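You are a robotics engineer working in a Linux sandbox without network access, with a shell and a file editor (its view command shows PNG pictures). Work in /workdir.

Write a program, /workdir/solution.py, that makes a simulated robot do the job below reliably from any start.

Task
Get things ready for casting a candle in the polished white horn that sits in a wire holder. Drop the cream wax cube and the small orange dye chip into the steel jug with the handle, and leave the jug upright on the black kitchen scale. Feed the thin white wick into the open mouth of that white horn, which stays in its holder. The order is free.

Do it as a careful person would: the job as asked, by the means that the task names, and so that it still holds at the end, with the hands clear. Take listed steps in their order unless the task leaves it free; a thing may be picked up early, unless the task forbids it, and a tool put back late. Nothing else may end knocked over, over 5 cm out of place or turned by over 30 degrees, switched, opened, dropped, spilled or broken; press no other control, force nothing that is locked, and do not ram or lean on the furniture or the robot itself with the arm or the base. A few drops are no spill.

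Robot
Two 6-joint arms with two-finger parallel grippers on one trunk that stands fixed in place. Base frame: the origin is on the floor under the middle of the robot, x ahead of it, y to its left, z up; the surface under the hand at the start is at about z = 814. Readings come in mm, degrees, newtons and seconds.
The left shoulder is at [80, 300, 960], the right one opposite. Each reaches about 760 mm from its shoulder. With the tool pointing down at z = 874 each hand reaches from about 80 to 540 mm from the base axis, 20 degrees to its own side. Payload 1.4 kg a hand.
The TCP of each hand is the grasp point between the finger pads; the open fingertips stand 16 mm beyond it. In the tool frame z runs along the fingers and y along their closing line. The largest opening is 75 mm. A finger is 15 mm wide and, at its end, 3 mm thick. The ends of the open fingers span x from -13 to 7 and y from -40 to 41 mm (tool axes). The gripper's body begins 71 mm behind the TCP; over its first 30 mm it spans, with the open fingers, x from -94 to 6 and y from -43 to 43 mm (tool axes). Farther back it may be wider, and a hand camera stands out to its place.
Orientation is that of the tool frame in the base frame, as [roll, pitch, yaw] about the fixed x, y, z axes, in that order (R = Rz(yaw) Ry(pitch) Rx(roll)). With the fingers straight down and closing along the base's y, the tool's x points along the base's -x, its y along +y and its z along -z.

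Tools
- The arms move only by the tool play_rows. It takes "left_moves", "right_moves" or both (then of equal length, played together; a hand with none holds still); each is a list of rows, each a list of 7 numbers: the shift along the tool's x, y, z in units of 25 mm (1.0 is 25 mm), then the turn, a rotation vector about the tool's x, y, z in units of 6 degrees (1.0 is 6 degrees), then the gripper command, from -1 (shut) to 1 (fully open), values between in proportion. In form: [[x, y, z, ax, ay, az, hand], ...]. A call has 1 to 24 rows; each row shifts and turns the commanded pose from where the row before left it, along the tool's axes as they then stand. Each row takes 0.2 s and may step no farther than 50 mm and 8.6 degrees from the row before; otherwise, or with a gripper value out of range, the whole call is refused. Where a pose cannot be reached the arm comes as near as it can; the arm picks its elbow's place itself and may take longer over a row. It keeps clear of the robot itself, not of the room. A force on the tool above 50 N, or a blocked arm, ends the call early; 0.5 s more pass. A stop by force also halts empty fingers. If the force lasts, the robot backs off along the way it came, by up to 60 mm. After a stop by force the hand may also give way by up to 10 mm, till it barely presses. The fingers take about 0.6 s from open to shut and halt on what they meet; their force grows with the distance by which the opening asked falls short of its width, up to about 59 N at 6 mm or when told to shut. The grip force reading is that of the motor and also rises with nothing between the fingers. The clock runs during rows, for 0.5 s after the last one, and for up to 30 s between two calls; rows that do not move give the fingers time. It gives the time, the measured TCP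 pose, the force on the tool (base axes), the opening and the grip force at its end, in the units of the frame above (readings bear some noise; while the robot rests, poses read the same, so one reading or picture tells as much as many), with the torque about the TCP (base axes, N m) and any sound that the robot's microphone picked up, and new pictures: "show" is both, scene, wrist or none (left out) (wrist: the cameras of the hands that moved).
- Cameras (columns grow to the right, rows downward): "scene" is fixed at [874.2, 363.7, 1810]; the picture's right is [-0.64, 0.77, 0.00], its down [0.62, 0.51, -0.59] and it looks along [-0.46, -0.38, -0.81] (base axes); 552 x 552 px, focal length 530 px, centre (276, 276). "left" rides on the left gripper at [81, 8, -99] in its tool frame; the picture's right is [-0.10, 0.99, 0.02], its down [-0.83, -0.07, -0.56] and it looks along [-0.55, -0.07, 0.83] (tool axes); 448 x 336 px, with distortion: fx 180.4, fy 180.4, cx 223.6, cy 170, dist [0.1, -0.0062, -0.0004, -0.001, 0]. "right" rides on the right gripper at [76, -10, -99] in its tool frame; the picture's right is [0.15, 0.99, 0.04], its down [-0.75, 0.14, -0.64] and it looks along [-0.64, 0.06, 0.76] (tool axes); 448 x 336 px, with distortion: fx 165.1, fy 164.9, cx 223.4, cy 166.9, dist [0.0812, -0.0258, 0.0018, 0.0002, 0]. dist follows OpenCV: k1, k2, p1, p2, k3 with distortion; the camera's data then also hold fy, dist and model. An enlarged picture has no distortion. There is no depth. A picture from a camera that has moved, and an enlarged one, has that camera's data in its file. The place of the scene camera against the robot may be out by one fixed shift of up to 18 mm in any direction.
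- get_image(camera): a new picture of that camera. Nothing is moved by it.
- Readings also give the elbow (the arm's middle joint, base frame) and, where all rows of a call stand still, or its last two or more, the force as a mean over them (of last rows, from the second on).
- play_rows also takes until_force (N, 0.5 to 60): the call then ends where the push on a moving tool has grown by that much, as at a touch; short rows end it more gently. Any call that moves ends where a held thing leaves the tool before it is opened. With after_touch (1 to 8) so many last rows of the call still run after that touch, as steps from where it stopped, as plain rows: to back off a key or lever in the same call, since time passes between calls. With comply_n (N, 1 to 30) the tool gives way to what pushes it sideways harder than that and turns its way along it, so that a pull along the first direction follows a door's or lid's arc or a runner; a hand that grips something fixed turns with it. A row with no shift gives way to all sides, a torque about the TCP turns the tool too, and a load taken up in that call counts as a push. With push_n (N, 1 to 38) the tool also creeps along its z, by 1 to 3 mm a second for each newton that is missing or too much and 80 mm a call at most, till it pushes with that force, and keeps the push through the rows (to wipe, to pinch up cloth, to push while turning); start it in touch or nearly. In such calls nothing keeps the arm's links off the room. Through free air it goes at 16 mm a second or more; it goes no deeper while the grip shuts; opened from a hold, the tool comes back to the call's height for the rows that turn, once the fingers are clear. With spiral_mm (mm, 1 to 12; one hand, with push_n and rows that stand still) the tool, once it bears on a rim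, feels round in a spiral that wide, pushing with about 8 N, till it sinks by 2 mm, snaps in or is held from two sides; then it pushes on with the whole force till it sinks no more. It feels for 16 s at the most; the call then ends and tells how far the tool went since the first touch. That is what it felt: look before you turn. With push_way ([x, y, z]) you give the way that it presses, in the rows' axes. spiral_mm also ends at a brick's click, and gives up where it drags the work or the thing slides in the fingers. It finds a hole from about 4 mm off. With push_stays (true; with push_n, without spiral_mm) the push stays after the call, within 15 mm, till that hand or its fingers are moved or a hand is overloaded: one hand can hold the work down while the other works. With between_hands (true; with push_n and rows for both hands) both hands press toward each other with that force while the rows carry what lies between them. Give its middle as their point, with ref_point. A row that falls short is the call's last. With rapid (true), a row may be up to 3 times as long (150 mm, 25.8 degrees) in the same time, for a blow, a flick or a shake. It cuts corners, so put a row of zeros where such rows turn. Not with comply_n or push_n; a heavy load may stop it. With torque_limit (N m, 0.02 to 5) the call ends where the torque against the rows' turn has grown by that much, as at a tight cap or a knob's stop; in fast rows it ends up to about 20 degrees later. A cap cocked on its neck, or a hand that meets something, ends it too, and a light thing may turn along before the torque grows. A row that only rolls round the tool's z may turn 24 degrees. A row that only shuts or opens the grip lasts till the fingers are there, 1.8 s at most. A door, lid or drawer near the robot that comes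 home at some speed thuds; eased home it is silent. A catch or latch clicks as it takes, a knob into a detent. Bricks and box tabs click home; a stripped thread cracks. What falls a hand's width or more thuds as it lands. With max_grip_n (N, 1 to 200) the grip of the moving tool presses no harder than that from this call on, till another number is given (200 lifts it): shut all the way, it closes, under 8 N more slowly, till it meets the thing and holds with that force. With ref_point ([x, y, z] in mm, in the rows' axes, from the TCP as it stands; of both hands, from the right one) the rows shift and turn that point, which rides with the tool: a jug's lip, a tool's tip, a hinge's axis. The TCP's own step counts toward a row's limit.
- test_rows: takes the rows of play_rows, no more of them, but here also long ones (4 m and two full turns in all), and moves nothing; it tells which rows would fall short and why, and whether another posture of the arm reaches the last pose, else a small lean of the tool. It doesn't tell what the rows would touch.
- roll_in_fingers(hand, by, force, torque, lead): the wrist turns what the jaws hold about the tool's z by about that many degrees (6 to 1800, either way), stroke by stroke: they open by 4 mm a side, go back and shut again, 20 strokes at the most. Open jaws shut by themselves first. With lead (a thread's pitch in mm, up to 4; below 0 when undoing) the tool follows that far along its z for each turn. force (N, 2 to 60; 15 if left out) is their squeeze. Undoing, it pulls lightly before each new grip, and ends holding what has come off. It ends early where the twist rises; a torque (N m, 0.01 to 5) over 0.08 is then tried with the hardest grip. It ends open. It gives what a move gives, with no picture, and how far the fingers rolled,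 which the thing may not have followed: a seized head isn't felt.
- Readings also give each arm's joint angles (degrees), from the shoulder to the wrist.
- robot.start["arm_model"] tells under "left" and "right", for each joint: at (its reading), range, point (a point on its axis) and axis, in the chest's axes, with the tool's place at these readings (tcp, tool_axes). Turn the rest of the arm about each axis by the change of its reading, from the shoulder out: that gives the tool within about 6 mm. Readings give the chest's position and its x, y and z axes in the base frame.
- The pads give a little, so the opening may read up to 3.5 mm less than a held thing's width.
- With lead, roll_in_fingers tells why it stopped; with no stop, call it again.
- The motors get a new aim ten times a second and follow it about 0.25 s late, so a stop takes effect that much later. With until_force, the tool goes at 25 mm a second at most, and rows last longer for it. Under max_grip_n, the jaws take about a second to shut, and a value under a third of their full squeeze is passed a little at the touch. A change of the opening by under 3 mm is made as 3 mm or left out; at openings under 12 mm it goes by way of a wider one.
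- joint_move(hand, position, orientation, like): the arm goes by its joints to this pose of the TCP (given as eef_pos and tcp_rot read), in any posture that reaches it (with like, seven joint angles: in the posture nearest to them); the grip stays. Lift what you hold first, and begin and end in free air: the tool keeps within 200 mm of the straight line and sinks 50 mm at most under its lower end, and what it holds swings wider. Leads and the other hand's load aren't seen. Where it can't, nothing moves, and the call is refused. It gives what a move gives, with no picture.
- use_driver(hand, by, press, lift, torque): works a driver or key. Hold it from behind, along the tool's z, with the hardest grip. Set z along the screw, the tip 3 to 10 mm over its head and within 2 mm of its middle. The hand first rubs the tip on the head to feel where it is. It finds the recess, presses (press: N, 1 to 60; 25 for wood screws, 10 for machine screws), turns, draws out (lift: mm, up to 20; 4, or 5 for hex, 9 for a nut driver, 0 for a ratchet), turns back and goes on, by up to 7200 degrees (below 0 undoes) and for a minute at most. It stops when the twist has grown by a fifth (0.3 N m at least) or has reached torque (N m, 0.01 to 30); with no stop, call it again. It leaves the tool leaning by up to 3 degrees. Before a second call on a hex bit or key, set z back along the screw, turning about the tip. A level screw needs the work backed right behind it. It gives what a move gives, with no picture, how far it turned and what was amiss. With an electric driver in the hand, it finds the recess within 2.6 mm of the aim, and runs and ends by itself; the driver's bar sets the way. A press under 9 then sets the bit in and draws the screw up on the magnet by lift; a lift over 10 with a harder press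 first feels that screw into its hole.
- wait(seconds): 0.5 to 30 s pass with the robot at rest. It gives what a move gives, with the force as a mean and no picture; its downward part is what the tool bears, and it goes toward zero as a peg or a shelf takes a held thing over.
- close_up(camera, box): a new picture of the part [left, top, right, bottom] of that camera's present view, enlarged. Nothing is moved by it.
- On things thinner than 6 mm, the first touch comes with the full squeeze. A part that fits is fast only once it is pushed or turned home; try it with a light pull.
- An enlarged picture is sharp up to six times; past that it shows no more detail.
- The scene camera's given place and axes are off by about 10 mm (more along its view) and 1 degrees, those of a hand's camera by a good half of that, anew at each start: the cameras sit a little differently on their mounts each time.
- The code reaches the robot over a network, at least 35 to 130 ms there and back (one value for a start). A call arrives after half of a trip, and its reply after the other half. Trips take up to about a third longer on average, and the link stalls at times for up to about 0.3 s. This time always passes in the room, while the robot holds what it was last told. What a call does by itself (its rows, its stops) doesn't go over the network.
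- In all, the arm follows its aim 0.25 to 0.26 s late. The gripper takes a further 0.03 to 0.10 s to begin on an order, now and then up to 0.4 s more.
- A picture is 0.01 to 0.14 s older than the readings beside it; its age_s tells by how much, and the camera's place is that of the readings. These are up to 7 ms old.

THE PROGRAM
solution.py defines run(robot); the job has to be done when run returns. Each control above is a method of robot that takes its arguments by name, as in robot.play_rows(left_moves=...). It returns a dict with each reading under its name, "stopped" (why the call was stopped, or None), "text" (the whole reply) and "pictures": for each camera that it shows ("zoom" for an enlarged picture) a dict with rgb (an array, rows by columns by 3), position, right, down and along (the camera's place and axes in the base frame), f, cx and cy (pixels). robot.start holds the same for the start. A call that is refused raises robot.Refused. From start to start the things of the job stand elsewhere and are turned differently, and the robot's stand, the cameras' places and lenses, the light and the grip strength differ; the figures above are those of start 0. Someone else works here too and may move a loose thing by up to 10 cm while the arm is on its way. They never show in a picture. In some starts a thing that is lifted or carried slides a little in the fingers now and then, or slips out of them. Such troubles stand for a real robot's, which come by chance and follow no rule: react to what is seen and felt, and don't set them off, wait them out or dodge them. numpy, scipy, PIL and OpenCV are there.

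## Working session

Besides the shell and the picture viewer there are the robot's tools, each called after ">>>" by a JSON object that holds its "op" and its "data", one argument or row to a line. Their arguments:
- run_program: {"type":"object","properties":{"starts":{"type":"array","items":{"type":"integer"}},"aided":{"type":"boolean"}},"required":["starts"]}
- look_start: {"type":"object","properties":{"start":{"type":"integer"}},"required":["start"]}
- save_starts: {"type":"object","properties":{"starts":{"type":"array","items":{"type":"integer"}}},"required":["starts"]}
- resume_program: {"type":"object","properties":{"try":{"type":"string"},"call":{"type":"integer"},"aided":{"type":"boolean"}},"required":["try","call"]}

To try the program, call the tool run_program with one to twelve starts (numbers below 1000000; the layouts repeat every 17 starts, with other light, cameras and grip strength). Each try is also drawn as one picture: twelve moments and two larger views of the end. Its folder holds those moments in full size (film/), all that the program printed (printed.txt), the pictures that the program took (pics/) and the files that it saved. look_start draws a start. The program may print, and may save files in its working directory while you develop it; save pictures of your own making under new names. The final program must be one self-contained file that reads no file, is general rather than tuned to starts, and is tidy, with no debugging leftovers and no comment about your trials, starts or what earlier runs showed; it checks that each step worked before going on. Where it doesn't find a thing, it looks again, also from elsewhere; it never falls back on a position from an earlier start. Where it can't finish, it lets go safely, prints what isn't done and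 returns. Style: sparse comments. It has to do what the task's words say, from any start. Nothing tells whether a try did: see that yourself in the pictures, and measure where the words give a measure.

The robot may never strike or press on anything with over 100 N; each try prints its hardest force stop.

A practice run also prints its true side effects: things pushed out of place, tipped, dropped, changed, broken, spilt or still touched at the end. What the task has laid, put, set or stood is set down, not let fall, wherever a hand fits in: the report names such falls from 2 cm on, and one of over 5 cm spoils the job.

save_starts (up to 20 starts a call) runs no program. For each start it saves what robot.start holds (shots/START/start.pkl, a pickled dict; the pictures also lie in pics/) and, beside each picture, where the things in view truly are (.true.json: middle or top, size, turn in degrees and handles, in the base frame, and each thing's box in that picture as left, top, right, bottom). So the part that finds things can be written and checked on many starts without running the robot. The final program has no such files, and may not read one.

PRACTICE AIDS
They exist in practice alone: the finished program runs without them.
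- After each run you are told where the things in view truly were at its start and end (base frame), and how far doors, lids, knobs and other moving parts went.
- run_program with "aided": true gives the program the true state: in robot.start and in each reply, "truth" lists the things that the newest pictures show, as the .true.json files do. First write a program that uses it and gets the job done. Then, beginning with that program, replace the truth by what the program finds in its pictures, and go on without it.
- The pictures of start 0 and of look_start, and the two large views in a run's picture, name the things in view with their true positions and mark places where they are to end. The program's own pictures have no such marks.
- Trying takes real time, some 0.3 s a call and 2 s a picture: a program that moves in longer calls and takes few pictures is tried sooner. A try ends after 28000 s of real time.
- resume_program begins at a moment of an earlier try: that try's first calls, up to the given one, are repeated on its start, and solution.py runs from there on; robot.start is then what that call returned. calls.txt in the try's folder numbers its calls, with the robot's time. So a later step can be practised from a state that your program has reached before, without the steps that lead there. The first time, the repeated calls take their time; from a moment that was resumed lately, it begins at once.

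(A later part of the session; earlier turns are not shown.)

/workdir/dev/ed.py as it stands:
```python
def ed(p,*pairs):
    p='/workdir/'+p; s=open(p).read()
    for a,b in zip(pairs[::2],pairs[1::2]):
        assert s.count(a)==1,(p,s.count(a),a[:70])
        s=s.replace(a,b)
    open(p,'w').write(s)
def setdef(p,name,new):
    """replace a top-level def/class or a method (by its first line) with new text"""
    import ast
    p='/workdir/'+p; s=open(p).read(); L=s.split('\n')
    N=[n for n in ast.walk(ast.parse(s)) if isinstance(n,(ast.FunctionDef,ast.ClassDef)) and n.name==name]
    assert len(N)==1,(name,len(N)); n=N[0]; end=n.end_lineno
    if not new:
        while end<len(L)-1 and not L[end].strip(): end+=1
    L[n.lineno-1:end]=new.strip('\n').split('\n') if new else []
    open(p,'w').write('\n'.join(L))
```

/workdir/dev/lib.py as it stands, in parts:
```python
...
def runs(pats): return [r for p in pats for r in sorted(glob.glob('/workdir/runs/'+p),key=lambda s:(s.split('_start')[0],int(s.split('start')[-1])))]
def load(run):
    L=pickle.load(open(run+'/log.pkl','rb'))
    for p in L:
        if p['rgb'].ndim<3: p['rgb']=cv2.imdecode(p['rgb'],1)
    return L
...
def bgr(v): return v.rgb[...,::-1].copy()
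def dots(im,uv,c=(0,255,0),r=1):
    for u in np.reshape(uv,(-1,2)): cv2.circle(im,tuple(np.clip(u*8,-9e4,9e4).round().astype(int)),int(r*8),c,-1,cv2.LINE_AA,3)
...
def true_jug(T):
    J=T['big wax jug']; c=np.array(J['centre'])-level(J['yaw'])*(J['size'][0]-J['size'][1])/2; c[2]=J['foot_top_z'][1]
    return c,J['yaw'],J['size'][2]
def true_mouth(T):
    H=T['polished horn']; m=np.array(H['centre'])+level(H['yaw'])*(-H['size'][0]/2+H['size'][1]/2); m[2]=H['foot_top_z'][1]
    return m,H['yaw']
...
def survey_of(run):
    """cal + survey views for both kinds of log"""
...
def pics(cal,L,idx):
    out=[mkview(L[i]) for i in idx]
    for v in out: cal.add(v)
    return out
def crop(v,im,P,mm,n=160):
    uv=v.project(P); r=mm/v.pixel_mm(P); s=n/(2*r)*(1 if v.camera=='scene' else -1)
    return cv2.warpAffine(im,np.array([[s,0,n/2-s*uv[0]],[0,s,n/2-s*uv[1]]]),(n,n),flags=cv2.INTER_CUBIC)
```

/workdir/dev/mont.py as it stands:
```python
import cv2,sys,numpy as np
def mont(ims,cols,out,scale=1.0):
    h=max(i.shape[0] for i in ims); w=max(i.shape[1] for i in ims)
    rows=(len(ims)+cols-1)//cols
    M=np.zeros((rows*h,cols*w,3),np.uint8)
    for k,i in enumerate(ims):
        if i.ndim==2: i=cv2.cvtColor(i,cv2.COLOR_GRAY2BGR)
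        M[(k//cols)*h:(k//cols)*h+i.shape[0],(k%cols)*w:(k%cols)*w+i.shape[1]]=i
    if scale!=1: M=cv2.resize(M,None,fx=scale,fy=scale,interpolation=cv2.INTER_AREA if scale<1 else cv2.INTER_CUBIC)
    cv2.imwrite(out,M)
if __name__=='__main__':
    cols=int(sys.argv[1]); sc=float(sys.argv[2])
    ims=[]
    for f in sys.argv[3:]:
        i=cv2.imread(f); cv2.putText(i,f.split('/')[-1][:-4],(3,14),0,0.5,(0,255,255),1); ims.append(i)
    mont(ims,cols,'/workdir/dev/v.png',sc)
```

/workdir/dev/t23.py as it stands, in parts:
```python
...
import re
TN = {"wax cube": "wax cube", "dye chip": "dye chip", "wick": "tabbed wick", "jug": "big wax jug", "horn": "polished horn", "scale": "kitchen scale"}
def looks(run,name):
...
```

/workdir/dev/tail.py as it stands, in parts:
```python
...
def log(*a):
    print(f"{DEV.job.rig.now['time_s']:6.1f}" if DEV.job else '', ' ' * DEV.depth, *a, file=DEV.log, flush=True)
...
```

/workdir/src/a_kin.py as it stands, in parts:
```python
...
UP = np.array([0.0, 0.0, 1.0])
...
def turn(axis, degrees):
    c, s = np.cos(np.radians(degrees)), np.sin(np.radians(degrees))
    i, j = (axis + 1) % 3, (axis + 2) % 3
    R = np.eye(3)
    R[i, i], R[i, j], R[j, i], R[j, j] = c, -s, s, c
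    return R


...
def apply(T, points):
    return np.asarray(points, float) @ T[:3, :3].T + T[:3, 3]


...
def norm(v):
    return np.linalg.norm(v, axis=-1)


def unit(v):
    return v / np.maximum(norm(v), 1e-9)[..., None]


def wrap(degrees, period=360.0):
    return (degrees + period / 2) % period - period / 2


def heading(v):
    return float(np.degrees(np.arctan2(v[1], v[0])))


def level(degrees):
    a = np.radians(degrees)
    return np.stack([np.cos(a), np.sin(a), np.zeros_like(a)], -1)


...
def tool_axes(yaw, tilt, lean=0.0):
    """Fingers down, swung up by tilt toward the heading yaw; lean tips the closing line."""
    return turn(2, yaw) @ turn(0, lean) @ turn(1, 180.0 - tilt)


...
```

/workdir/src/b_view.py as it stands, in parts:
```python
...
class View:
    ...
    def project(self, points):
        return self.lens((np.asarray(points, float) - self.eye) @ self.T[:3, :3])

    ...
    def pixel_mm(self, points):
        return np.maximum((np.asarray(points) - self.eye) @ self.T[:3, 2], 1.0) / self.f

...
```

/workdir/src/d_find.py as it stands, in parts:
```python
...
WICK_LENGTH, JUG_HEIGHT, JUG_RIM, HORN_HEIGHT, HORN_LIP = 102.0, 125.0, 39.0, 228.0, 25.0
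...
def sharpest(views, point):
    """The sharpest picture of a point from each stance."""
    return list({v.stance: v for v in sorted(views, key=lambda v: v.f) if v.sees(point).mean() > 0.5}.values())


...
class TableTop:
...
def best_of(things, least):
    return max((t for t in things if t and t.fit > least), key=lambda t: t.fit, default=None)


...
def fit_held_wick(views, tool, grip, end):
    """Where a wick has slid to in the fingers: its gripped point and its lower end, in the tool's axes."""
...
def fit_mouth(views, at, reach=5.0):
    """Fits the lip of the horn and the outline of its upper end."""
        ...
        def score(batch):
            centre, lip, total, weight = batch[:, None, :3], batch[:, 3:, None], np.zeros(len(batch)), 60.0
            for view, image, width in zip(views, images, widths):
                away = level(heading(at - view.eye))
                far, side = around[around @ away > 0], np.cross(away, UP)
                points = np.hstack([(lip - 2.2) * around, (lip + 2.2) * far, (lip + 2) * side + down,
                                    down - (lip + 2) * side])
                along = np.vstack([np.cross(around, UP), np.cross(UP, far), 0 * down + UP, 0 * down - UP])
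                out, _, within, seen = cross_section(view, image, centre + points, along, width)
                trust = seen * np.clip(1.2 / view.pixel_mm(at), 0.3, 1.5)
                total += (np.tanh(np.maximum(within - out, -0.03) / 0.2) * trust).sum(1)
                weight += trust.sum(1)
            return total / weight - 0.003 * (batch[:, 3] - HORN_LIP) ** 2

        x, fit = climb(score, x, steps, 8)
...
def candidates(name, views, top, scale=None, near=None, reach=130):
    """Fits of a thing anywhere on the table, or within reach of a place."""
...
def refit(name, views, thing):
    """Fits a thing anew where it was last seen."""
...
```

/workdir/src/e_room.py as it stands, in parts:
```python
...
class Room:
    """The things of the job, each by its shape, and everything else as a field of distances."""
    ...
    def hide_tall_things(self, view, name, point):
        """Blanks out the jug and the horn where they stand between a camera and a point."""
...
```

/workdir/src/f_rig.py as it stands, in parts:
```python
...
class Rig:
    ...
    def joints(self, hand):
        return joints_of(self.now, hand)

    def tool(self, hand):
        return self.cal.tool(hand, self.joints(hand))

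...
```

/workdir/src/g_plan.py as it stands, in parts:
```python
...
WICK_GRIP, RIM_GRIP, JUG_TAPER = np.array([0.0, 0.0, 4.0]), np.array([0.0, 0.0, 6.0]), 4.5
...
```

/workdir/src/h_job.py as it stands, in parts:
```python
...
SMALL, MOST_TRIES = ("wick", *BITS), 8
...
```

View /workdir/dev/v.png

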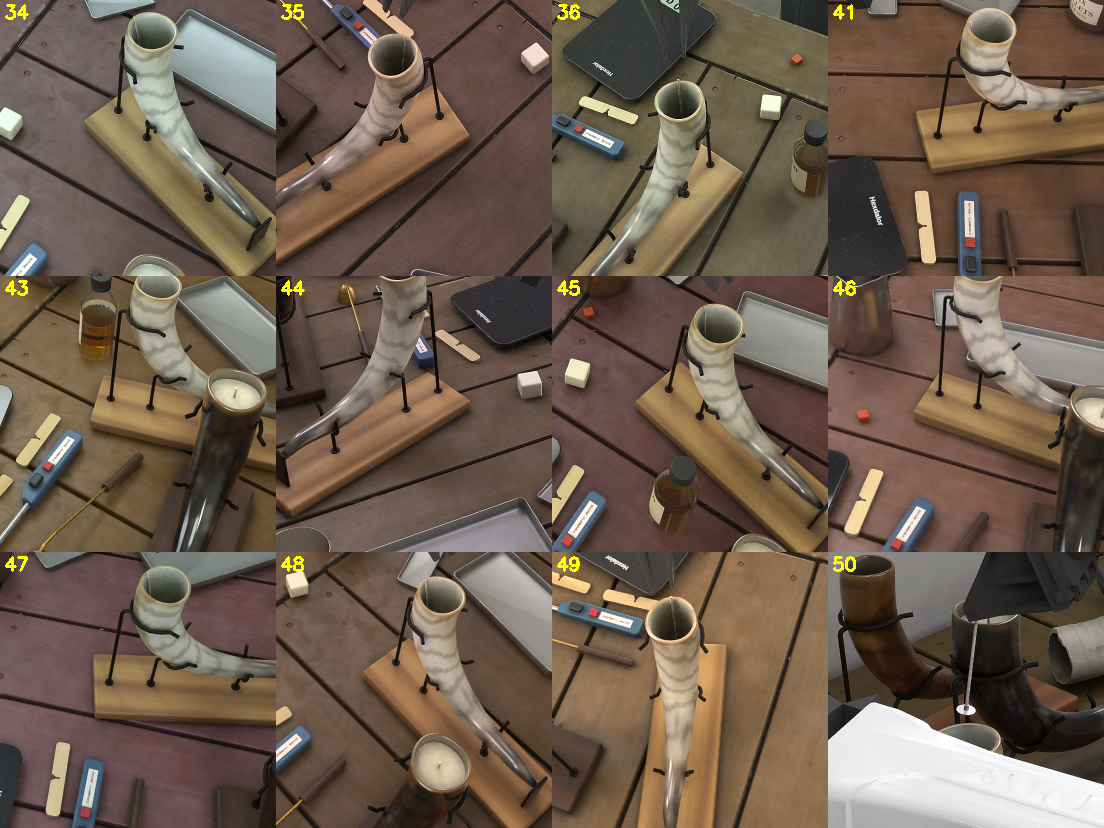

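```bash
cd /workdir && cat > dev/endw2.py <<'E'
exec(open('/workdir/dev/lib.py').read())
for run in runs(sys.argv[1:]):
    L=pickle.load(open(run+'/log.pkl','rb')); T=L[-1]['truth']
    m,_=true_mouth(T); sc=[p for p in L if p['cam']=='scene'][0]
    print(run[-11:], 'wick-mouth', np.array(T['tabbed wick']['centre'])-m, 'scene cam', np.array(sc['position']))
E
python dev/endw2.py '013_*'; grep -h "held wick" runs/013_*/log.txt | cut -c1-200; grep -h "refit horn" runs/013_*/log.txt | cut -c1-200
```

```text
013_start34 wick-mouth [ -9.5  -0.3 -47. ] scene cam [ 909.3 -489.3 1737.7]
013_start35 wick-mouth [ -8.8  -1.6 -47. ] scene cam [ 904.4  277.7 1836. ]
013_start36 wick-mouth [ -8.   -5.3 -45. ] scene cam [1012.4  187.3 1660.3]
013_start41 wick-mouth [-11.    0.7 -47. ] scene cam [ 521.3 -541.5 1688.3]
013_start43 wick-mouth [ -7.9   5.7 -45. ] scene cam [  496.5 -1089.3  1554.1]
013_start44 wick-mouth [-10.    2.1 -46. ] scene cam [ 912.5 1017.6 1671.2]
013_start45 wick-mouth [-10.3   4.4 -46. ] scene cam [ 777.2 -368.6 1755.9]
013_start46 wick-mouth [ -8.5   0.9 -46. ] scene cam [ 801.3 -667.  1474.4]
013_start47 wick-mouth [ -9.7   4.6 -47. ] scene cam [ 682.6 -484.  1711.1]
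013_start48 wick-mouth [-10.  -1. -44.] scene cam [ 947.7 -304.8 1705.5]
013_start49 wick-mouth [-10.  -2. -46.] scene cam [ 951.7   93.1 1722.2]
013_start50 wick-mouth [ -7.1  -6.4 -45. ] scene cam [-211.7  774.4 1690.2]
  57.1   held wick slr pic 36 fit 1.11 dgrip [-0.3  0.   0.7] dend [-0.3  0.   0.7] err [ 1.4  2.7 -0.9] nominal [ 0.7  3.  -1.1]
  56.8   held wick slr pic 36 fit 0.58 dgrip [-1.  0.  2.] dend [-1.  0.  2.] err [ 3.4 -1.6 -2.1] nominal [ 1.4 -2.3 -2.7]
  58.8   held wick slr pic 36 fit 0.46 dgrip [0. 0. 0.] dend [-8.9  0.  11.9] err [-0.6  1.   3.3] nominal [-5.8 -1.4  1.6]
  55.3   held wick slr pic 36 fit 1.47 dgrip [ 0.3  0.  -0.7] dend [ 0.3  0.  -0.7] err [ 1.3  4.4 -1.1] nominal [ 1.9  4.1 -0.9]
  55.0   held wick slr pic 36 fit 1.98 dgrip [ 0.3  0.  -0.7] dend [ 0.3  0.  -0.7] err [ 2.5 -1.9  1.1] nominal [ 3.2 -2.1  1.3]
  61.1   held wick slr pic 36 fit 1.02 dgrip [0. 0. 0.] dend [ 0.  0. -0.] err [ 5.3  2.9 -3.1] nominal [ 5.3  2.9 -3.1]
  61.4   held wick slr pic 36 fit 1.46 dgrip [ 0.4  0.  -0.6] dend [ 0.4  0.  -0.6] err [ 0.6  1.6 -1.1] nominal [ 1.3  1.4 -0.9]
  59.3   held wick slr pic 36 fit 1.90 dgrip [ 0.8  0.  -2.1] dend [ 0.8  0.  -2.1] err [-0.2  2.6 -1.3] nominal [ 1.8  1.6 -0.8]
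  60.1   held wick slr pic 36 fit 1.22 dgrip [-2.7  0.   5.4] dend [-2.7  0.   5.4] err [-1.2 -4.9  6.7] nominal [-6.8 -2.8  5.6]
  57.9   held wick slr pic 36 fit 1.26 dgrip [-0.4  0.   0.6] dend [-0.4  0.   0.6] err [ 2.1  3.6 -0.7] nominal [ 1.4  3.8 -0.9]
  57.7   held wick slr pic 36 fit 0.37 dgrip [-0.8  0.   1.3] dend [-0.8  0.   1.3] err [ 2.5 -2.9 -0. ] nominal [ 1.1 -3.4 -0.4]
  59.4   held wick slr pic 38 fit 1.48 dgrip [-0.4  0.   0.6] dend [-0.4  0.   0.6] err [-1.2 -2.  -0.4] nominal [-1.9 -2.3 -0.5]
  60.9   held wick slr pic 41 fit 1.76 dgrip [-0.8  0.   1.3] dend [-0.8  0.   1.3] err [ 0.7 -4.6  0.4] nominal [-0.6 -5.3  0.1]
  57.1   refit horn slr pic 36 [ 675.6   -5.8 1040.3] fit 0.50 err [ 2.1 -1.1 -4.7]
  56.8   refit horn slr pic 36 [ 665.9  -93.8 1067. ] fit 0.46 err [ 2.1  2.6 -2. ]
  58.8   refit horn slr pic 36 [ 633.9  -30.5 1013.8] fit 0.52 err [ 1.9 -0.8 -5.2]
  55.3   refit horn slr pic 36 [ 734.     3.9 1025.8] fit 0.54 err [ 0.   1.6 -4.2]
  55.0   refit horn slr pic 36 [ 720.7 -440.5 1008.1] fit 0.54 err [ 2.8 -0.8 -0.9]
  61.1   refit horn slr pic 36 [ 666.6  -17.3 1028.3] fit 0.52 err [ 3.6  0.8 -3.7]
  61.4   refit horn slr pic 36 [ 621.2   91.4 1030. ] fit 0.58 err [-0.1  1.8 -6. ]
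  59.3   refit horn slr pic 36 [ 713.2    7.7 1032.3] fit 0.43 err [-0.3 -0.4 -4.7]
  60.1   refit horn slr pic 36 [ 665.3   64.1 1032.7] fit 0.48 err [ 2.7 -0.4 -1.3]
  57.9   refit horn slr pic 36 [ 673.3  125.6 1013.1] fit 0.50 err [ 4.3 -1.4 -0.9]
  57.7   refit horn slr pic 36 [ 657.2  -75.  1017.3] fit 0.57 err [ 3.4  0.6 -3.7]
  20.0  refit horn 26 pic 29 [ 630.5  -27.9 1021.1] fit 0.31 err [ 3.4 -1.4 -3.9]
  20.0  refit horn 26 pic 31 [ 307.5  260.  1036.7] fit 0.21 err [-319.6  286.5   11.7]
  59.4   refit horn slr pic 38 [ 631.6  -37.2 1018.4] fit 0.32 err [  4.5 -10.7  -6.6]
  60.9   refit horn slr pic 41 [ 635.3  -42.3 1017.6] fit 0.33 err [  8.2 -15.7  -7.4]
```

View /workdir/runs/013_start44/film.png

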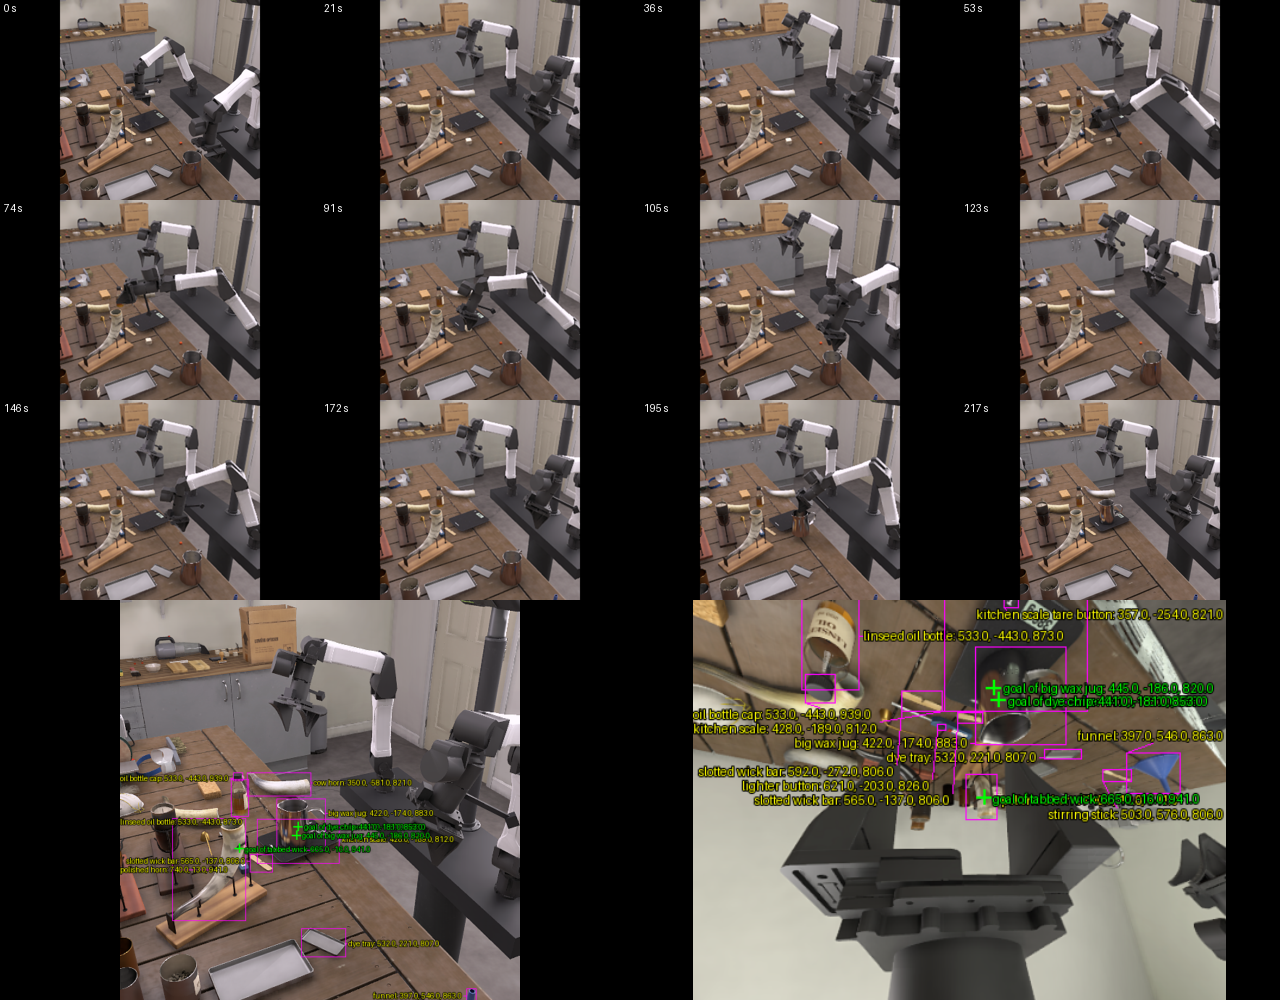

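```bash
cd /workdir && cat > dev/t26.py <<'E'
exec(open('/workdir/dev/lib.py').read())
run=runs([sys.argv[1]])[0]; cal,V,T=survey_of(run); L=load(run)
W=pics(cal,L,[int(a) for a in sys.argv[2].split(',')]); m,_=true_mouth(T); ims=[]
est=np.array([float(a) for a in sys.argv[3].split(',')])
for v in sharpest(V,m)+W:
    im=bgr(v); im[v.free==0]=im[v.free==0]//2+np.uint8([60,0,60])
    dots(im,v.project(m+25*level(np.arange(0.,360,30))),(0,255,0),.7); dots(im,v.project(est+25*level(np.arange(0.,360,30))),(0,0,255),.7)
    c=crop(v,im,m-15*UP,70,256); cv2.putText(c,v.camera,(3,14),0,.5,(0,255,255),1); ims.append(c)
while len(ims)%5: ims.append(ims[0]*0)
cv2.imwrite('/workdir/dev/v.png',np.vstack([np.hstack(ims[i:i+5]) for i in range(0,len(ims),5)]))
E
python dev/t26.py 013_start50 35,36,37,38,39,40 635.3,-42.3,1017.6; head -30 runs/013_start50/log.txt | cut -c1-230
```

```text
   3.2  == survey call 1 pic 3
  20.0  solve 534 table 798.5 [800.0, 824.0] L [ 0.6  0.4 -0.1  1.4  2.2  2.6] R [-0.5  0.2 -0.2  0.4 -1.2  3.8]
  20.0  cands jug 24 [392.3 246.9 921.8] fit 0.66 err [ 0.3 -2.1 -1.2] dyaw -1 | [918.1 468.8 912.9] fit 0.07 err [526.1 219.8 -10.1] dyaw 107
  20.0  cands horn 24 [ 627.5  -28.2 1021.4] fit 0.29 err [ 0.4 -1.6 -3.6] | [ 308.4  251.8 1037. ] fit 0.15 err [-318.7  278.4   12. ]
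  20.0  refit horn 26 pic 29 [ 630.5  -27.9 1021.1] fit 0.31 err [ 3.4 -1.4 -3.9]
  20.0  refit horn 26 pic 31 [ 307.5  260.  1036.7] fit 0.21 err [-319.6  286.5   11.7]
  20.0  cands scale 24 [ 399.4 -215.7  815.5] fit 0.64 err [-0.6  0.3 -1.5] | [ 919.4 -333.9  815.5] fit 0.03 err [ 519.4 -117.9   -1.5]
  20.0  cands wick 24 [554.8 -86.8 798.5] fit 0.84 err [-1.2 -0.8 -0.5] | [590.5 658.  798.5] fit 0.10 err [ 34.5 744.   -0.5]
  20.0  cands wax cube 24 [323.7 -81.5 811.1] fit 0.51 err [-0.3 -0.5 -0.9] dyaw -0 size [26.1 25.7 25.1] | [539.7 451.5 809.7] fit 0.24 err [215.7 532.5  -2.3] dyaw -36 size [27.3 29.  22.3]
  20.0  cands dye chip 24 [430.4 -62.  803.1] fit 0.55 err [-0.6 -0.  -0.9] dyaw 2 size [12.5 13.2  9.1]
  20.0  choose wick right at [551.6 -88.1 885.7] t58 off0 o40 room23 cost0
  20.0  choose wax cube left at [322.4 -79.9 818.5] t8 off4 o50 room20 cost1
  20.0  choose dye chip left at [427.5 -60.  816.5] t23 off10 o37 room31 cost2
  20.0  == wick call 34 pic 31
  20.0   choose wick right at [551.6 -88.1 885.7] t58 off0 o40 room23 cost0
  37.0   travel left [ 358.1  349.6 1160.7] lag [-0.5  0.7  2.4] open 75.0
  40.4   travel right [ 513.7 -103.3  960. ] lag [-1.2  0.6 -0.6] open 40.0
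  40.4   refit wick lr pic 33 [554.  -86.  798.5] fit 0.83 err [-2.   0.  -0.5]
  40.4   choose wick right at [550.9 -87.3 885.7] t58 off0 o40 room23 cost0
  40.4   travel left [ 358.2  349.6 1160.6] lag [-0.5  0.7  2.3] open 75.0
  43.4   travel right [ 513.6 -103.2  959.4] lag [-0.6  0.  -1.2] open 40.0
  45.4   settle [0.7 0.4 0. ] F [0.3, -0.2, 2.4] open 40.0
  45.4   refit wick lr pic 35 [554.8 -86.8 798.5] fit 0.81 err [-1.2 -0.8 -0.5]
  47.3   settle [ 0.8  0.7 -0.4] F [-4.5, -1.9, 0.6] open 40.0
  50.6   jaws 0 -> 1.2 23.6 call 44
  54.8   travel left [ 357.9  348.4 1062.7] lag [-0.5  0.  -0.9] open 75.0
  54.8   feed right at [ 617.7  -34.1 1046. ] t70 off0 o16 room16 cost0
  59.4   travel right [ 612.4  -35.5 1145.6] lag [-0.   1.   1.4] open 1.2
  59.4   held wick slr pic 38 fit 1.48 dgrip [-0.4  0.   0.6] dend [-0.4  0.   0.6] err [-1.2 -2.  -0.4] nominal [-1.9 -2.3 -0.5]
  59.4   refit horn slr pic 38 [ 631.6  -37.2 1018.4] fit 0.32 err [  4.5 -10.7  -6.6]
```

View /workdir/dev/v.png

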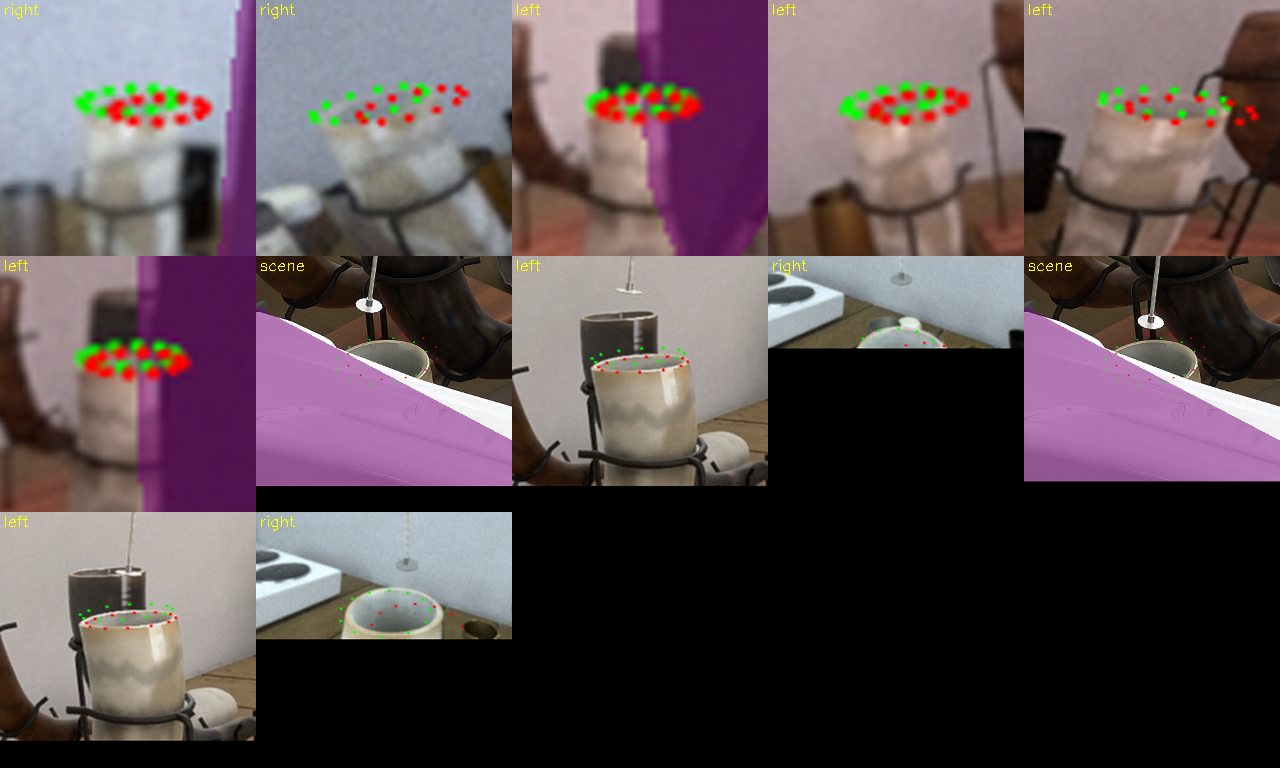

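```bash
cd /workdir && cat dev/t25.py dev/par.sh; nproc; ls runs | grep -E "^0(0[7-9]|1)" | tr '\n' ' '
```

```text
# replay of held-wick fits, with the nominal turned by some degrees
exec(open('/workdir/dev/lib.py').read())
import re
ims=[]
for run in runs(sys.argv[1:]):
    cal,V,T=survey_of(run); L=load(run); txt=open(run+'/log.txt').read()
    for m in re.finditer(r'held wick ([slr]+) pic (\d+)',txt):
        hand,tilt=re.findall(r'choose wick (\w+) at .*? t(\d+)',txt[:m.start()])[-1]
        W=pics(cal,L,range(int(m[2])-len(m[1]),int(m[2]))); tool=cal.tool(hand,W[0].joints[hand]); c=np.array(W[-1].truth['tabbed wick']['centre']); out=[]
        for d in (0,-20,20,40):
            way=tool_axes(0,float(tilt)+d).T@-UP; r=fit_held_wick(W,tool,WICK_GRIP,WICK_GRIP+85*way)
            e=r.end+51*unit(r.grip-r.end)-apply(inverse(tool),c)
            out.append(f"{r.fit:.2f} a{heading((r.end-r.grip)[::-2])-float(tilt):.0f} e{e@np.cross(unit(r.end-r.grip),[0,1,0]):.1f}")
            if d==0:
                out[-1]+=f" y{e[1]:.1f}"
                for v in W:
                    if v.camera!=hand:
                        im=bgr(v); dots(im,v.project(apply(tool,[r.grip,r.end])),(0,0,255),3); ims.append(crop(v,im,apply(tool,r.end*.7),70,150))
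        print(run[-11:],hand[0],[round(abs(unit(v.eye-tool[:3,3])@tool[:3,1]),2).item() for v in W if v.camera!=hand],' | '.join(out))
mont(ims,8,'/workdir/dev/v.png',1)
#!/bin/bash
# usage: [R=008] par.sh script [args] : runs on the sets of one batch in two halves
R=${R:-008}
python "$@" "${R}_start*[02468]" > /tmp/a.txt 2>&1 &
python "$@" "${R}_start*[13579]" > /tmp/b.txt 2>&1
wait; cat /tmp/a.txt /tmp/b.txt
2
007_start0 007_start1 007_start3 007_start9 008_start10 008_start11 008_start12 008_start13 008_start14 008_start16 008_start2 008_start4 008_start5 008_start6 008_start7 008_start8 011_start20 011_start21 011_start22 011_start23 011_start24 011_start25 011_start26 011_start27 012_start28 012_start29 012_start30 012_start31 012_start32 012_start33 013_start34 013_start35 013_start36 013_start41 013_start43 013_start44 013_start45 013_start46 013_start47 013_start48 013_start49 013_start50 
```

```bash
cd /workdir && cat > dev/t27.py <<'E'
# wick-vs-mouth relative error, variants
exec(open('/workdir/dev/lib.py').read())
import re
for run in runs(sys.argv[1:]):
    cal,V,T=survey_of(run); L=load(run); txt=open(run+'/log.txt').read()
    tm,_=true_mouth(T); S=fit_mouth(V,tm+[3,-3,-3],6.0)
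    for m in list(re.finditer(r'held wick ([slr]+) pic (\d+)',txt))[-1:]:
        hand,tilt=re.findall(r'choose wick (\w+) at .*? t(\d+)',txt[:m.start()])[-1]
        W=pics(cal,L,range(int(m[2])-len(m[1]),int(m[2]))); tool=cal.tool(hand,W[0].joints[hand]); c=np.array(W[-1].truth['tabbed wick']['centre'])
        way=tool_axes(0,float(tilt)).T@-UP; r=fit_held_wick(W,tool,WICK_GRIP,WICK_GRIP+85*way)
        e=apply(tool,r.end+51*unit(r.grip-r.end))-c
        A=refit('horn',W,S); C=refit('horn',V+W,S); R=turn(2,heading(tool[:3,1])-90)
        per=[]
        for v in W:
            s=fit_mouth([v],S.at,4.0); n=np.cross(UP,level(heading(S.at-v.eye))); per.append(f"{v.camera[0]} az{wrap(heading(S.at-v.eye)-heading(R[:,0])):.0f} f{s.fit:.2f} d{(s.at-S.at)@n:.1f}")
        print(run[-11:],hand[0],'wick',(e@R)[:2],*[f"{k} {((e-x.at+tm)@R)[:2]} {norm((e-x.at+tm)[:2]):.0f} f{x.fit:.2f}" for k,x in (('S',S),('A',A),('C',C))],'|',' '.join(per))
E
time (R='01[123]' dev/par.sh dev/t27.py; R='008' dev/par.sh dev/t27.py)
```

```text
011_start20 l wick [0.8 2.4] S [1.6 2.7] 3 f0.39 A [1.7 2.8] 3 f0.53 C [1.7 2.9] 3 f0.45 | s az-106 f0.51 d0.0 l az0 f0.00 d0.0 r az68 f0.33 d0.0
011_start22 l wick [-0.9  5.1] S [-2.   3.4] 4 f0.47 A [-2.8  4.4] 5 f0.51 C [-2.   3.4] 4 f0.51 | s az141 f0.51 d0.4 l az-4 f0.00 d0.0
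011_start24 r wick [-4.1 -5.2] S [-6.4 -6.2] 9 f0.40 A [-7.3 -6.5] 10 f0.54 C [-6.7 -6. ] 9 f0.45 | s az35 f0.54 d-0.3 l az-65 f0.00 d0.0 r az-2 f0.00 d0.0
011_start26 r wick [ 4.5 -2.6] S [-0.5 -4.9] 5 f0.49 A [-2.9 -6.4] 7 f0.53 C [-2.1 -5.2] 6 f0.52 | s az-156 f0.53 d-0.3 r az1 f0.00 d0.0
012_start28 l wick [1.2 2.1] S [-0.3  1.4] 1 f0.48 A [ 1.4 -1.2] 2 f0.57 C [0.9 0.6] 1 f0.48 | s az127 f0.52 d-0.3 l az-6 f0.00 d0.0 r az70 f0.39 d2.4
012_start30 l wick [ 2.7 -7.1] S [-0.9 -9.1] 9 f0.36 A [  0.9 -12.1] 12 f0.45 C [  0.6 -10.4] 10 f0.37 | s az122 f0.48 d-0.1 l az-3 f0.00 d0.0 r az74 f0.25 d3.1
012_start32 r wick [ 5.8 -2.6] S [ 0.5 -3.8] 4 f0.44 A [-0.2 -4.1] 4 f0.54 C [-0.1 -3.9] 4 f0.48 | s az-135 f0.55 d0.1 l az-74 f0.33 d0.5 r az5 f0.00 d0.0
013_start34 l wick [0.2 3. ] S [-2.1  3.2] 4 f0.33 A [-2.1  3.1] 4 f0.50 C [-2.3  3.5] 4 f0.34 | s az143 f0.51 d-0.1 l az-3 f0.00 d0.0 r az65 f0.37 d-0.6
013_start36 r wick [1.2 1.2] S [-3.9  2.3] 5 f0.43 A [-0.1  2.8] 3 f0.52 C [-0.1  2.6] 3 f0.49 | s az-176 f0.58 d-0.9 l az-68 f0.49 d-4.1 r az-0 f0.00 d0.0
013_start44 l wick [4.5 5. ] S [2.  2.5] 3 f0.39 A [1.6 2.6] 3 f0.52 C [1.8 2.5] 3 f0.45 | s az-76 f0.55 d0.3 l az-1 f0.00 d0.0 r az76 f0.29 d-0.2
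013_start46 l wick [-1.4  2.2] S [-0.7  1. ] 1 f0.34 A [-1.3  2.7] 3 f0.43 C [-1.2  2.5] 3 f0.37 | s az123 f0.47 d0.0 l az-5 f0.00 d0.0 r az62 f0.43 d-2.1
013_start48 l wick [2.2 4.1] S [-2.3  4.1] 5 f0.46 A [-2.4  4.3] 5 f0.50 C [-2.4  4.2] 5 f0.49 | s az138 f0.55 d0.2 l az-3 f0.00 d0.0 r az72 f0.25 d-0.2
013_start50 r wick [-3.  -4.5] S [-0.4 -4.1] 4 f0.28 A [-1.4  0. ] 1 f0.32 C [-0.9 -3.9] 4 f0.35 | s az-69 f0.00 d0.0 l az-80 f0.32 d0.2 r az9 f0.00 d0.0
011_start21 l wick [0.4 1.1] S [-1.3 -0.2] 1 f0.44 A [-0.7 -0.9] 1 f0.49 C [-1.5 -0.2] 2 f0.47 | s az143 f0.49 d-0.2 l az-2 f0.00 d0.0 r az73 f0.00 d0.0
011_start23 l wick [2.  2.3] S [0.3 1. ] 1 f0.39 A [-1.2  2.9] 3 f0.56 C [0.4 1. ] 1 f0.45 | s az135 f0.56 d0.3 l az-7 f0.00 d0.0
011_start25 l wick [0.8 2.1] S [-0.9  1.2] 2 f0.34 A [-0.8  1.4] 2 f0.49 C [-0.9  1.6] 2 f0.40 | s az-85 f0.50 d0.1 l az-6 f0.00 d0.0 r az59 f0.27 d0.1
011_start27 l wick [-0.1  4.2] S [-0.8  1.8] 2 f0.37 A [-1.8  2.8] 3 f0.53 C [-1.8  2.6] 3 f0.45 | s az-72 f0.54 d0.5 l az-4 f0.00 d0.0 r az72 f0.25 d-1.6
012_start29 l wick [2.3 4.8] S [2.  1.2] 2 f0.39 A [1.5 3. ] 3 f0.57 C [1.6 2.3] 3 f0.45 | s az-87 f0.57 d0.2 l az-0 f0.00 d0.0 r az68 f0.36 d-1.6
012_start31 l wick [1.  2.6] S [-0.8  2.9] 3 f0.49 A [-0.9  3.1] 3 f0.49 C [-0.7  2.8] 3 f0.52 | s az128 f0.52 d0.1 l az-6 f0.00 d0.0 r az72 f0.29 d0.1
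012_start33 r wick [-1.2 -2.6] S [-3.3  2.2] 4 f0.44 A [-2.8  1.7] 3 f0.47 C [-3.   2.3] 4 f0.45 | s az104 f0.54 d-0.2 l az-81 f0.34 d-3.9 r az4 f0.00 d0.0
013_start35 r wick [ 2.1 -2.6] S [-0.7 -4. ] 4 f0.40 A [-0.8 -4.4] 4 f0.46 C [-0.5 -4. ] 4 f0.43 | s az-143 f0.51 d-0.3 l az-74 f0.27 d-3.4 r az2 f0.00 d0.0
013_start41 l wick [-1.   4.6] S [0.5 3. ] 3 f0.38 A [-0.4  3.2] 3 f0.54 C [-0.1  3.4] 3 f0.44 | s az94 f0.53 d0.1 l az-5 f0.00 d0.0 r az66 f0.43 d-2.0
013_start43 r wick [ 2.  -1.4] S [-0.6 -1.8] 2 f0.50 A [-0.9 -1.1] 1 f0.54 C [-0.7 -1.6] 2 f0.53 | s az83 f0.51 d-0.1 l az-53 f0.34 d0.7 r az-1 f0.00 d0.0
013_start45 l wick [0.2 1.7] S [-1.   1.8] 2 f0.46 A [0.9 0. ] 1 f0.58 C [0.4 0.5] 1 f0.48 | s az129 f0.53 d0.2 l az-1 f0.00 d0.0 r az70 f0.42 d2.9
013_start47 l wick [ 0.5 -5. ] S [-1.4 -6.4] 7 f0.41 A [-2.1 -5.6] 6 f0.48 C [-2.  -6.2] 7 f0.45 | s az113 f0.50 d-0.1 l az-4 f0.00 d0.0 r az75 f0.30 d-1.4
013_start49 r wick [ 1.7 -3.6] S [-2.1 -3.4] 4 f0.42 A [-1.8 -2.9] 3 f0.57 C [-1.7 -3.2] 4 f0.48 | s az-171 f0.57 d0.5 l az-75 f0.35 d-0.6 r az6 f0.00 d0.0
/008_start2 r wick [ 0.9 -0.5] S [0.9 3.4] 3 f0.40 A [2.1 4.9] 5 f0.55 C [0.8 3.5] 4 f0.46 | s az-138 f0.55 d0.3 r az1 f0.00 d0.0
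/008_start4 l wick [3.8 3.6] S [0.7 2.4] 2 f0.53 A [-0.8 -0.6] 1 f0.59 C [0.4 2.5] 2 f0.57 | s az-119 f0.59 d-0.1 l az-6 f0.00 d0.0
/008_start6 l wick [0.5 2.9] S [-0.7  1.8] 2 f0.39 A [-0.1  1.1] 1 f0.53 C [-0.8  1.8] 2 f0.43 | s az128 f0.53 d0.0 l az-3 f0.00 d0.0
/008_start8 l wick [0.9 3.8] S [0.5 2.9] 3 f0.40 A [0.5 2.8] 3 f0.56 C [0.5 3. ] 3 f0.47 | s az-170 f0.56 d-0.2 l az-7 f0.00 d0.0 r az60 f0.34 d-0.2
008_start12 l wick [1.2 1.5] S [-0.8  0.4] 1 f0.36 A [-0.6 -0.3] 1 f0.49 C [-0.7  0. ] 1 f0.40 | s az151 f0.52 d-0.6 l az-5 f0.00 d0.0 r az67 f0.27 d0.5
008_start14 l wick [1.6 2.9] S [-1.3  3.7] 4 f0.39 A [-2.   5.3] 6 f0.48 C [-1.2  3.8] 4 f0.44 | s az112 f0.48 d-0.0 l az0 f0.00 d0.0
008_start16 r wick [0.2 0.1] S [-3.6  2.3] 4 f0.48 A [-4.9  3.4] 6 f0.57 C [-3.6  2.4] 4 f0.53 | s az131 f0.57 d-0.3 r az4 f0.00 d0.0
/008_start5 l wick [-2.7  3.8] S [-2.9  4.1] 5 f0.43 A [-2.6  4.1] 5 f0.48 C [-2.7  4.3] 5 f0.48 | s az126 f0.48 d0.2 l az1 f0.00 d0.0
/008_start7 l wick [4.4 4. ] S [1.5 3.8] 4 f0.35 A [1.3 4. ] 4 f0.55 C [1.3 3.9] 4 f0.44 | s az126 f0.50 d0.1 l az-0 f0.00 d0.0 r az65 f0.37 d-0.4
008_start11 l wick [3.9 2.8] S [-0.4  1.7] 2 f0.50 A [-1.9  3.3] 4 f0.57 C [-0.4  1.8] 2 f0.55 | s az145 f0.57 d0.5 l az-4 f0.00 d0.0
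008_start13 l wick [-2.2 -4. ] S [-3.7 -5.9] 7 f0.41 A [-3.3 -6.3] 7 f0.52 C [-3.7 -6. ] 7 f0.46 | s az154 f0.53 d-0.3 l az-4 f0.00 d0.0 r az71 f0.21 d-1.4
real	0m42.942s
user	1m15.035s
sys	0m3.611s
```

```bash
cd /workdir && python - <<'E'
import sys; sys.path.insert(0,'/workdir/dev')
from ed import *
ed('src/d_find.py', "            return total / weight - 0.003 * (batch[:, 3] - HORN_LIP) ** 2\n",
"            stray = norm(batch[:, :3] - at) / reach\n            return total / weight - 0.003 * (batch[:, 3] - HORN_LIP) ** 2 - 0.005 * stray ** 2\n")
E
cat > /tmp/t.py <<'E'
exec(open('/workdir/dev/lib.py').read())
run=runs(['013_start50'])[0]; cal,V,T=survey_of(run); L=load(run); tm,_=true_mouth(T)
t=Thing(at=np.array([630.5,-27.9,1021.1]))
for idx in ((35,36,37),(38,39,40)):
    t=refit('horn',pics(cal,L,idx),t); print(t.at-tm,t.fit)
E
python /tmp/t.py
cat > dev/t28.py <<'E'
# first-survey margins: best true fit, best false fit
exec(open('/workdir/dev/lib.py').read())
TN = {"wax cube": "wax cube", "dye chip": "dye chip", "wick": "tabbed wick", "jug": "big wax jug", "horn": "polished horn", "scale": "kitchen scale"}
names=[n for n in ("jug","horn","scale",*SMALL)]; want=sys.argv[1].split(',')
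for run in runs(sys.argv[2:]):
    cal,V,T=survey_of(run); room=Room(); room.top=TableTop(V,cal.table); out=[]
    room.things={'jug':Thing(at=true_jug(T)[0]),'horn':Thing(at=true_mouth(T)[0])}; full=dict(room.things)
    for name in names:
        room.things={k:v for k,v in full.items() if names.index(k)<names.index(name)}
        for v in V: room.hide_tall_things(v,name,None)
        if not any(w in name for w in want): continue
        c=true_jug(T)[0] if name=='jug' else true_mouth(T)[0] if name=='horn' else np.array(T[TN[name]]['centre'])
        F=candidates(name,V,room.top); tr=best_of([f for f in F if norm((f.at-c)[:2])<15],0); fa=best_of([f for f in F if norm((f.at-c)[:2])>=15],0)
        out.append(f"{name[-4:]} "+(f"{tr.fit:.2f} e{norm((tr.at-c)[:2]):.0f}" if tr else 'NONE')+(f" / {fa.fit:.2f}"+(f" {fa.at[:2].round()}" if not tr or fa.fit>.55*tr.fit else '') if fa else ''))
    print(run[-11:],' | '.join(out))
E
time (R='01[13]' dev/par.sh dev/t28.py horn,cube,chip)
```

```text
[ 0.5 -3.  -4.3] 0.3134586940661383
[-0.1 -3.8 -4.9] 0.32301524672472065
011_start20 horn 0.35 e1 / 0.09 | cube 0.55 e1 / 0.35 [ 709. -578.] | chip 0.59 e1
011_start22 horn 0.43 e2 / 0.05 | cube 0.61 e4 / 0.34 | chip 0.69 e1
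011_start24 horn 0.39 e3 / 0.02 | cube 0.61 e1 / 0.27 | chip 0.62 e1
011_start26 horn 0.44 e6 / 0.23 | cube 0.67 e3 / 0.26 | chip 0.49 e4
013_start34 horn 0.31 e3 / 0.17 | cube 0.63 e3 / 0.27 | chip 0.65 e1
013_start36 horn 0.37 e5 / 0.09 | cube 0.56 e3 / 0.30 | chip 0.63 e2 / 0.15
013_start44 horn 0.36 e4 / 0.05 | cube 0.52 e1 / 0.31 [ 409. -575.] | chip 0.72 e1
013_start46 horn 0.33 e1 / 0.21 [ 332. -420.] | cube 0.55 e0 / 0.34 [ 412. -573.] | chip 0.63 e2
013_start48 horn 0.42 e5 / 0.07 | cube 0.59 e2 / 0.33 [ 782. -409.] | chip 0.67 e2 / 0.24
013_start50 horn 0.27 e2 / 0.14 | cube 0.51 e1 / 0.23 | chip 0.55 e1
011_start21 horn 0.39 e2 / 0.11 | cube 0.54 e0 / 0.36 [ 447. -542.] | chip 0.77 e1
011_start23 horn 0.38 e2 / 0.06 | cube 0.58 e1 / 0.38 [ 420. -561.] | chip 0.51 e1 / 0.17
011_start25 horn 0.33 e2 / 0.09 | cube 0.56 e1 / 0.30 | chip 0.50 e1
011_start27 horn 0.34 e3 / 0.09 | cube 0.60 e1 / 0.25 | chip 0.58 e1 / 0.24
013_start35 horn 0.32 e3 | cube 0.62 e1 / 0.24 | chip 0.66 e1
013_start41 horn 0.37 e2 / 0.02 | cube 0.60 e0 / 0.36 [ 801. -520.] | chip 0.54 e2
013_start43 horn 0.46 e3 / 0.13 | cube 0.61 e2 / 0.18 | chip 0.65 e2
013_start45 horn 0.47 e1 / 0.13 | cube 0.62 e2 / 0.38 [ 398. -544.] | chip 0.58 e0
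013_start47 horn 0.38 e2 / 0.12 | cube 0.57 e1 / 0.39 [ 455. -534.] | chip 0.54 e2
013_start49 horn 0.38 e3 / 0.11 | cube 0.49 e1 / 0.40 [ 314. -603.] | chip 0.60 e1
real	0m20.744s
user	0m38.025s
sys	0m2.730s
```

```bash
cd /workdir && cat > dev/t29.py <<'E'
exec(open('/workdir/dev/lib.py').read())
ims=[]
for run in runs(sys.argv[1:]):
    cal,V,T=survey_of(run); top=TableTop(V,cal.table); c=np.array(T['wax cube']['centre'])
    F=candidates('wax cube',V,top); tr=best_of([f for f in F if norm((f.at-c)[:2])<15],0); fa=best_of([f for f in F if norm((f.at-c)[:2])>=15],0)
    for t in (tr,fa):
        S=sorted(sharpest(V,t.at),key=lambda v:(v.camera!='scene',v.pixel_mm(t.at)))
        for v in (S*3)[:4]:
            im=bgr(v); k=crop(v,im,t.at,50,140); cv2.putText(k,f"{t.fit:.2f} n{len(S)} {v.camera[0]}",(2,12),0,.4,(0,255,255),1); ims.append(k)
cv2.imwrite('/workdir/dev/v.png',np.vstack([np.hstack(ims[i:i+8]) for i in range(0,len(ims),8)]))
E
python dev/t29.py 011_start20 011_start23 013_start41 013_start47 013_start48 013_start49
```

```text
Traceback (most recent call last):
  File "/workdir/dev/t29.py", line 10, in <module>
    cv2.imwrite('/workdir/dev/v.png',np.vstack([np.hstack(ims[i:i+8]) for i in range(0,len(ims),8)]))
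                                     ~~~~~~~~~^^^^^^^^^^^^^^^^^^^^^^^^^^^^^^^^^^^^^^^^^^^^^^^^^^^^^^
ValueError: all the input array dimensions except for the concatenation axis must match exactly, but along dimension 1, the array at index 0 has size 1120 and the array at index 5 has size 980
```

View /workdir/dev/v.png

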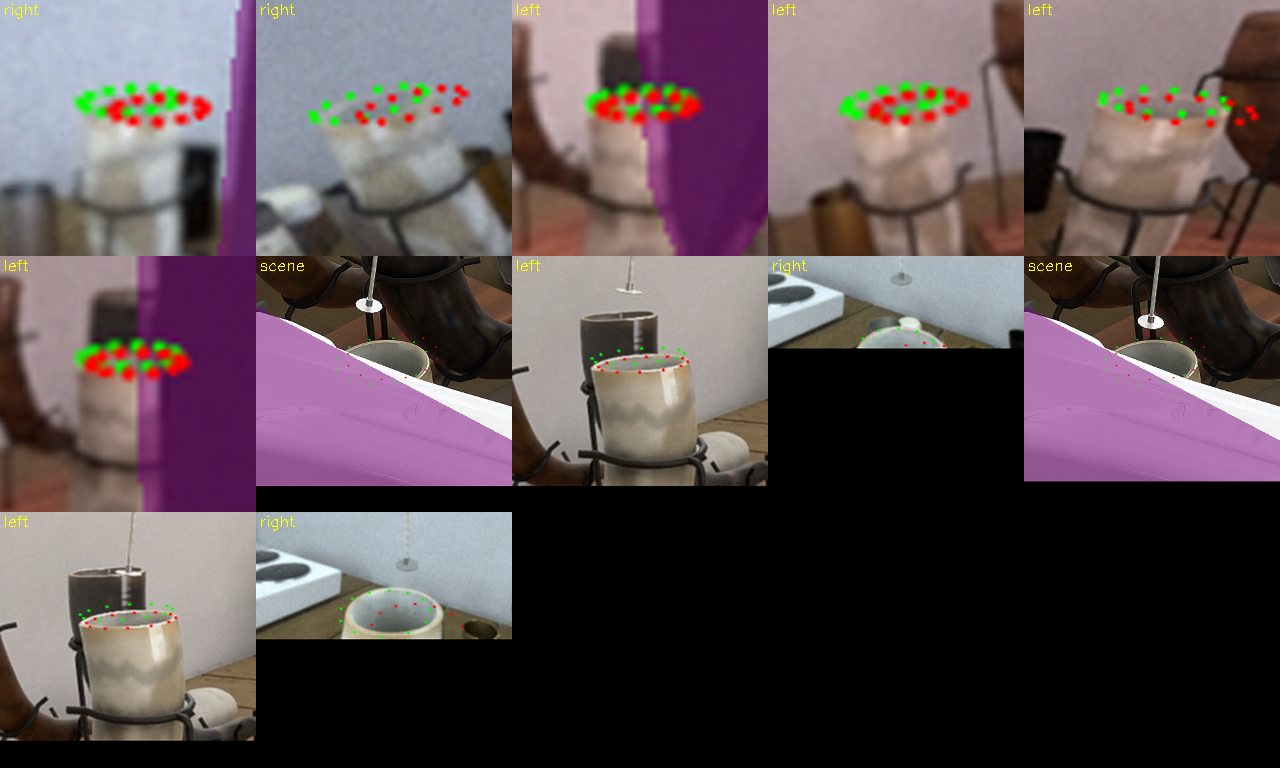

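```bash
cd /workdir && sed -i 's/(S\*3)/(S*4)/' dev/t29.py && python dev/t29.py 011_start20 011_start23 013_start41 013_start47 013_start48 013_start49
```

```text
(no output)
```

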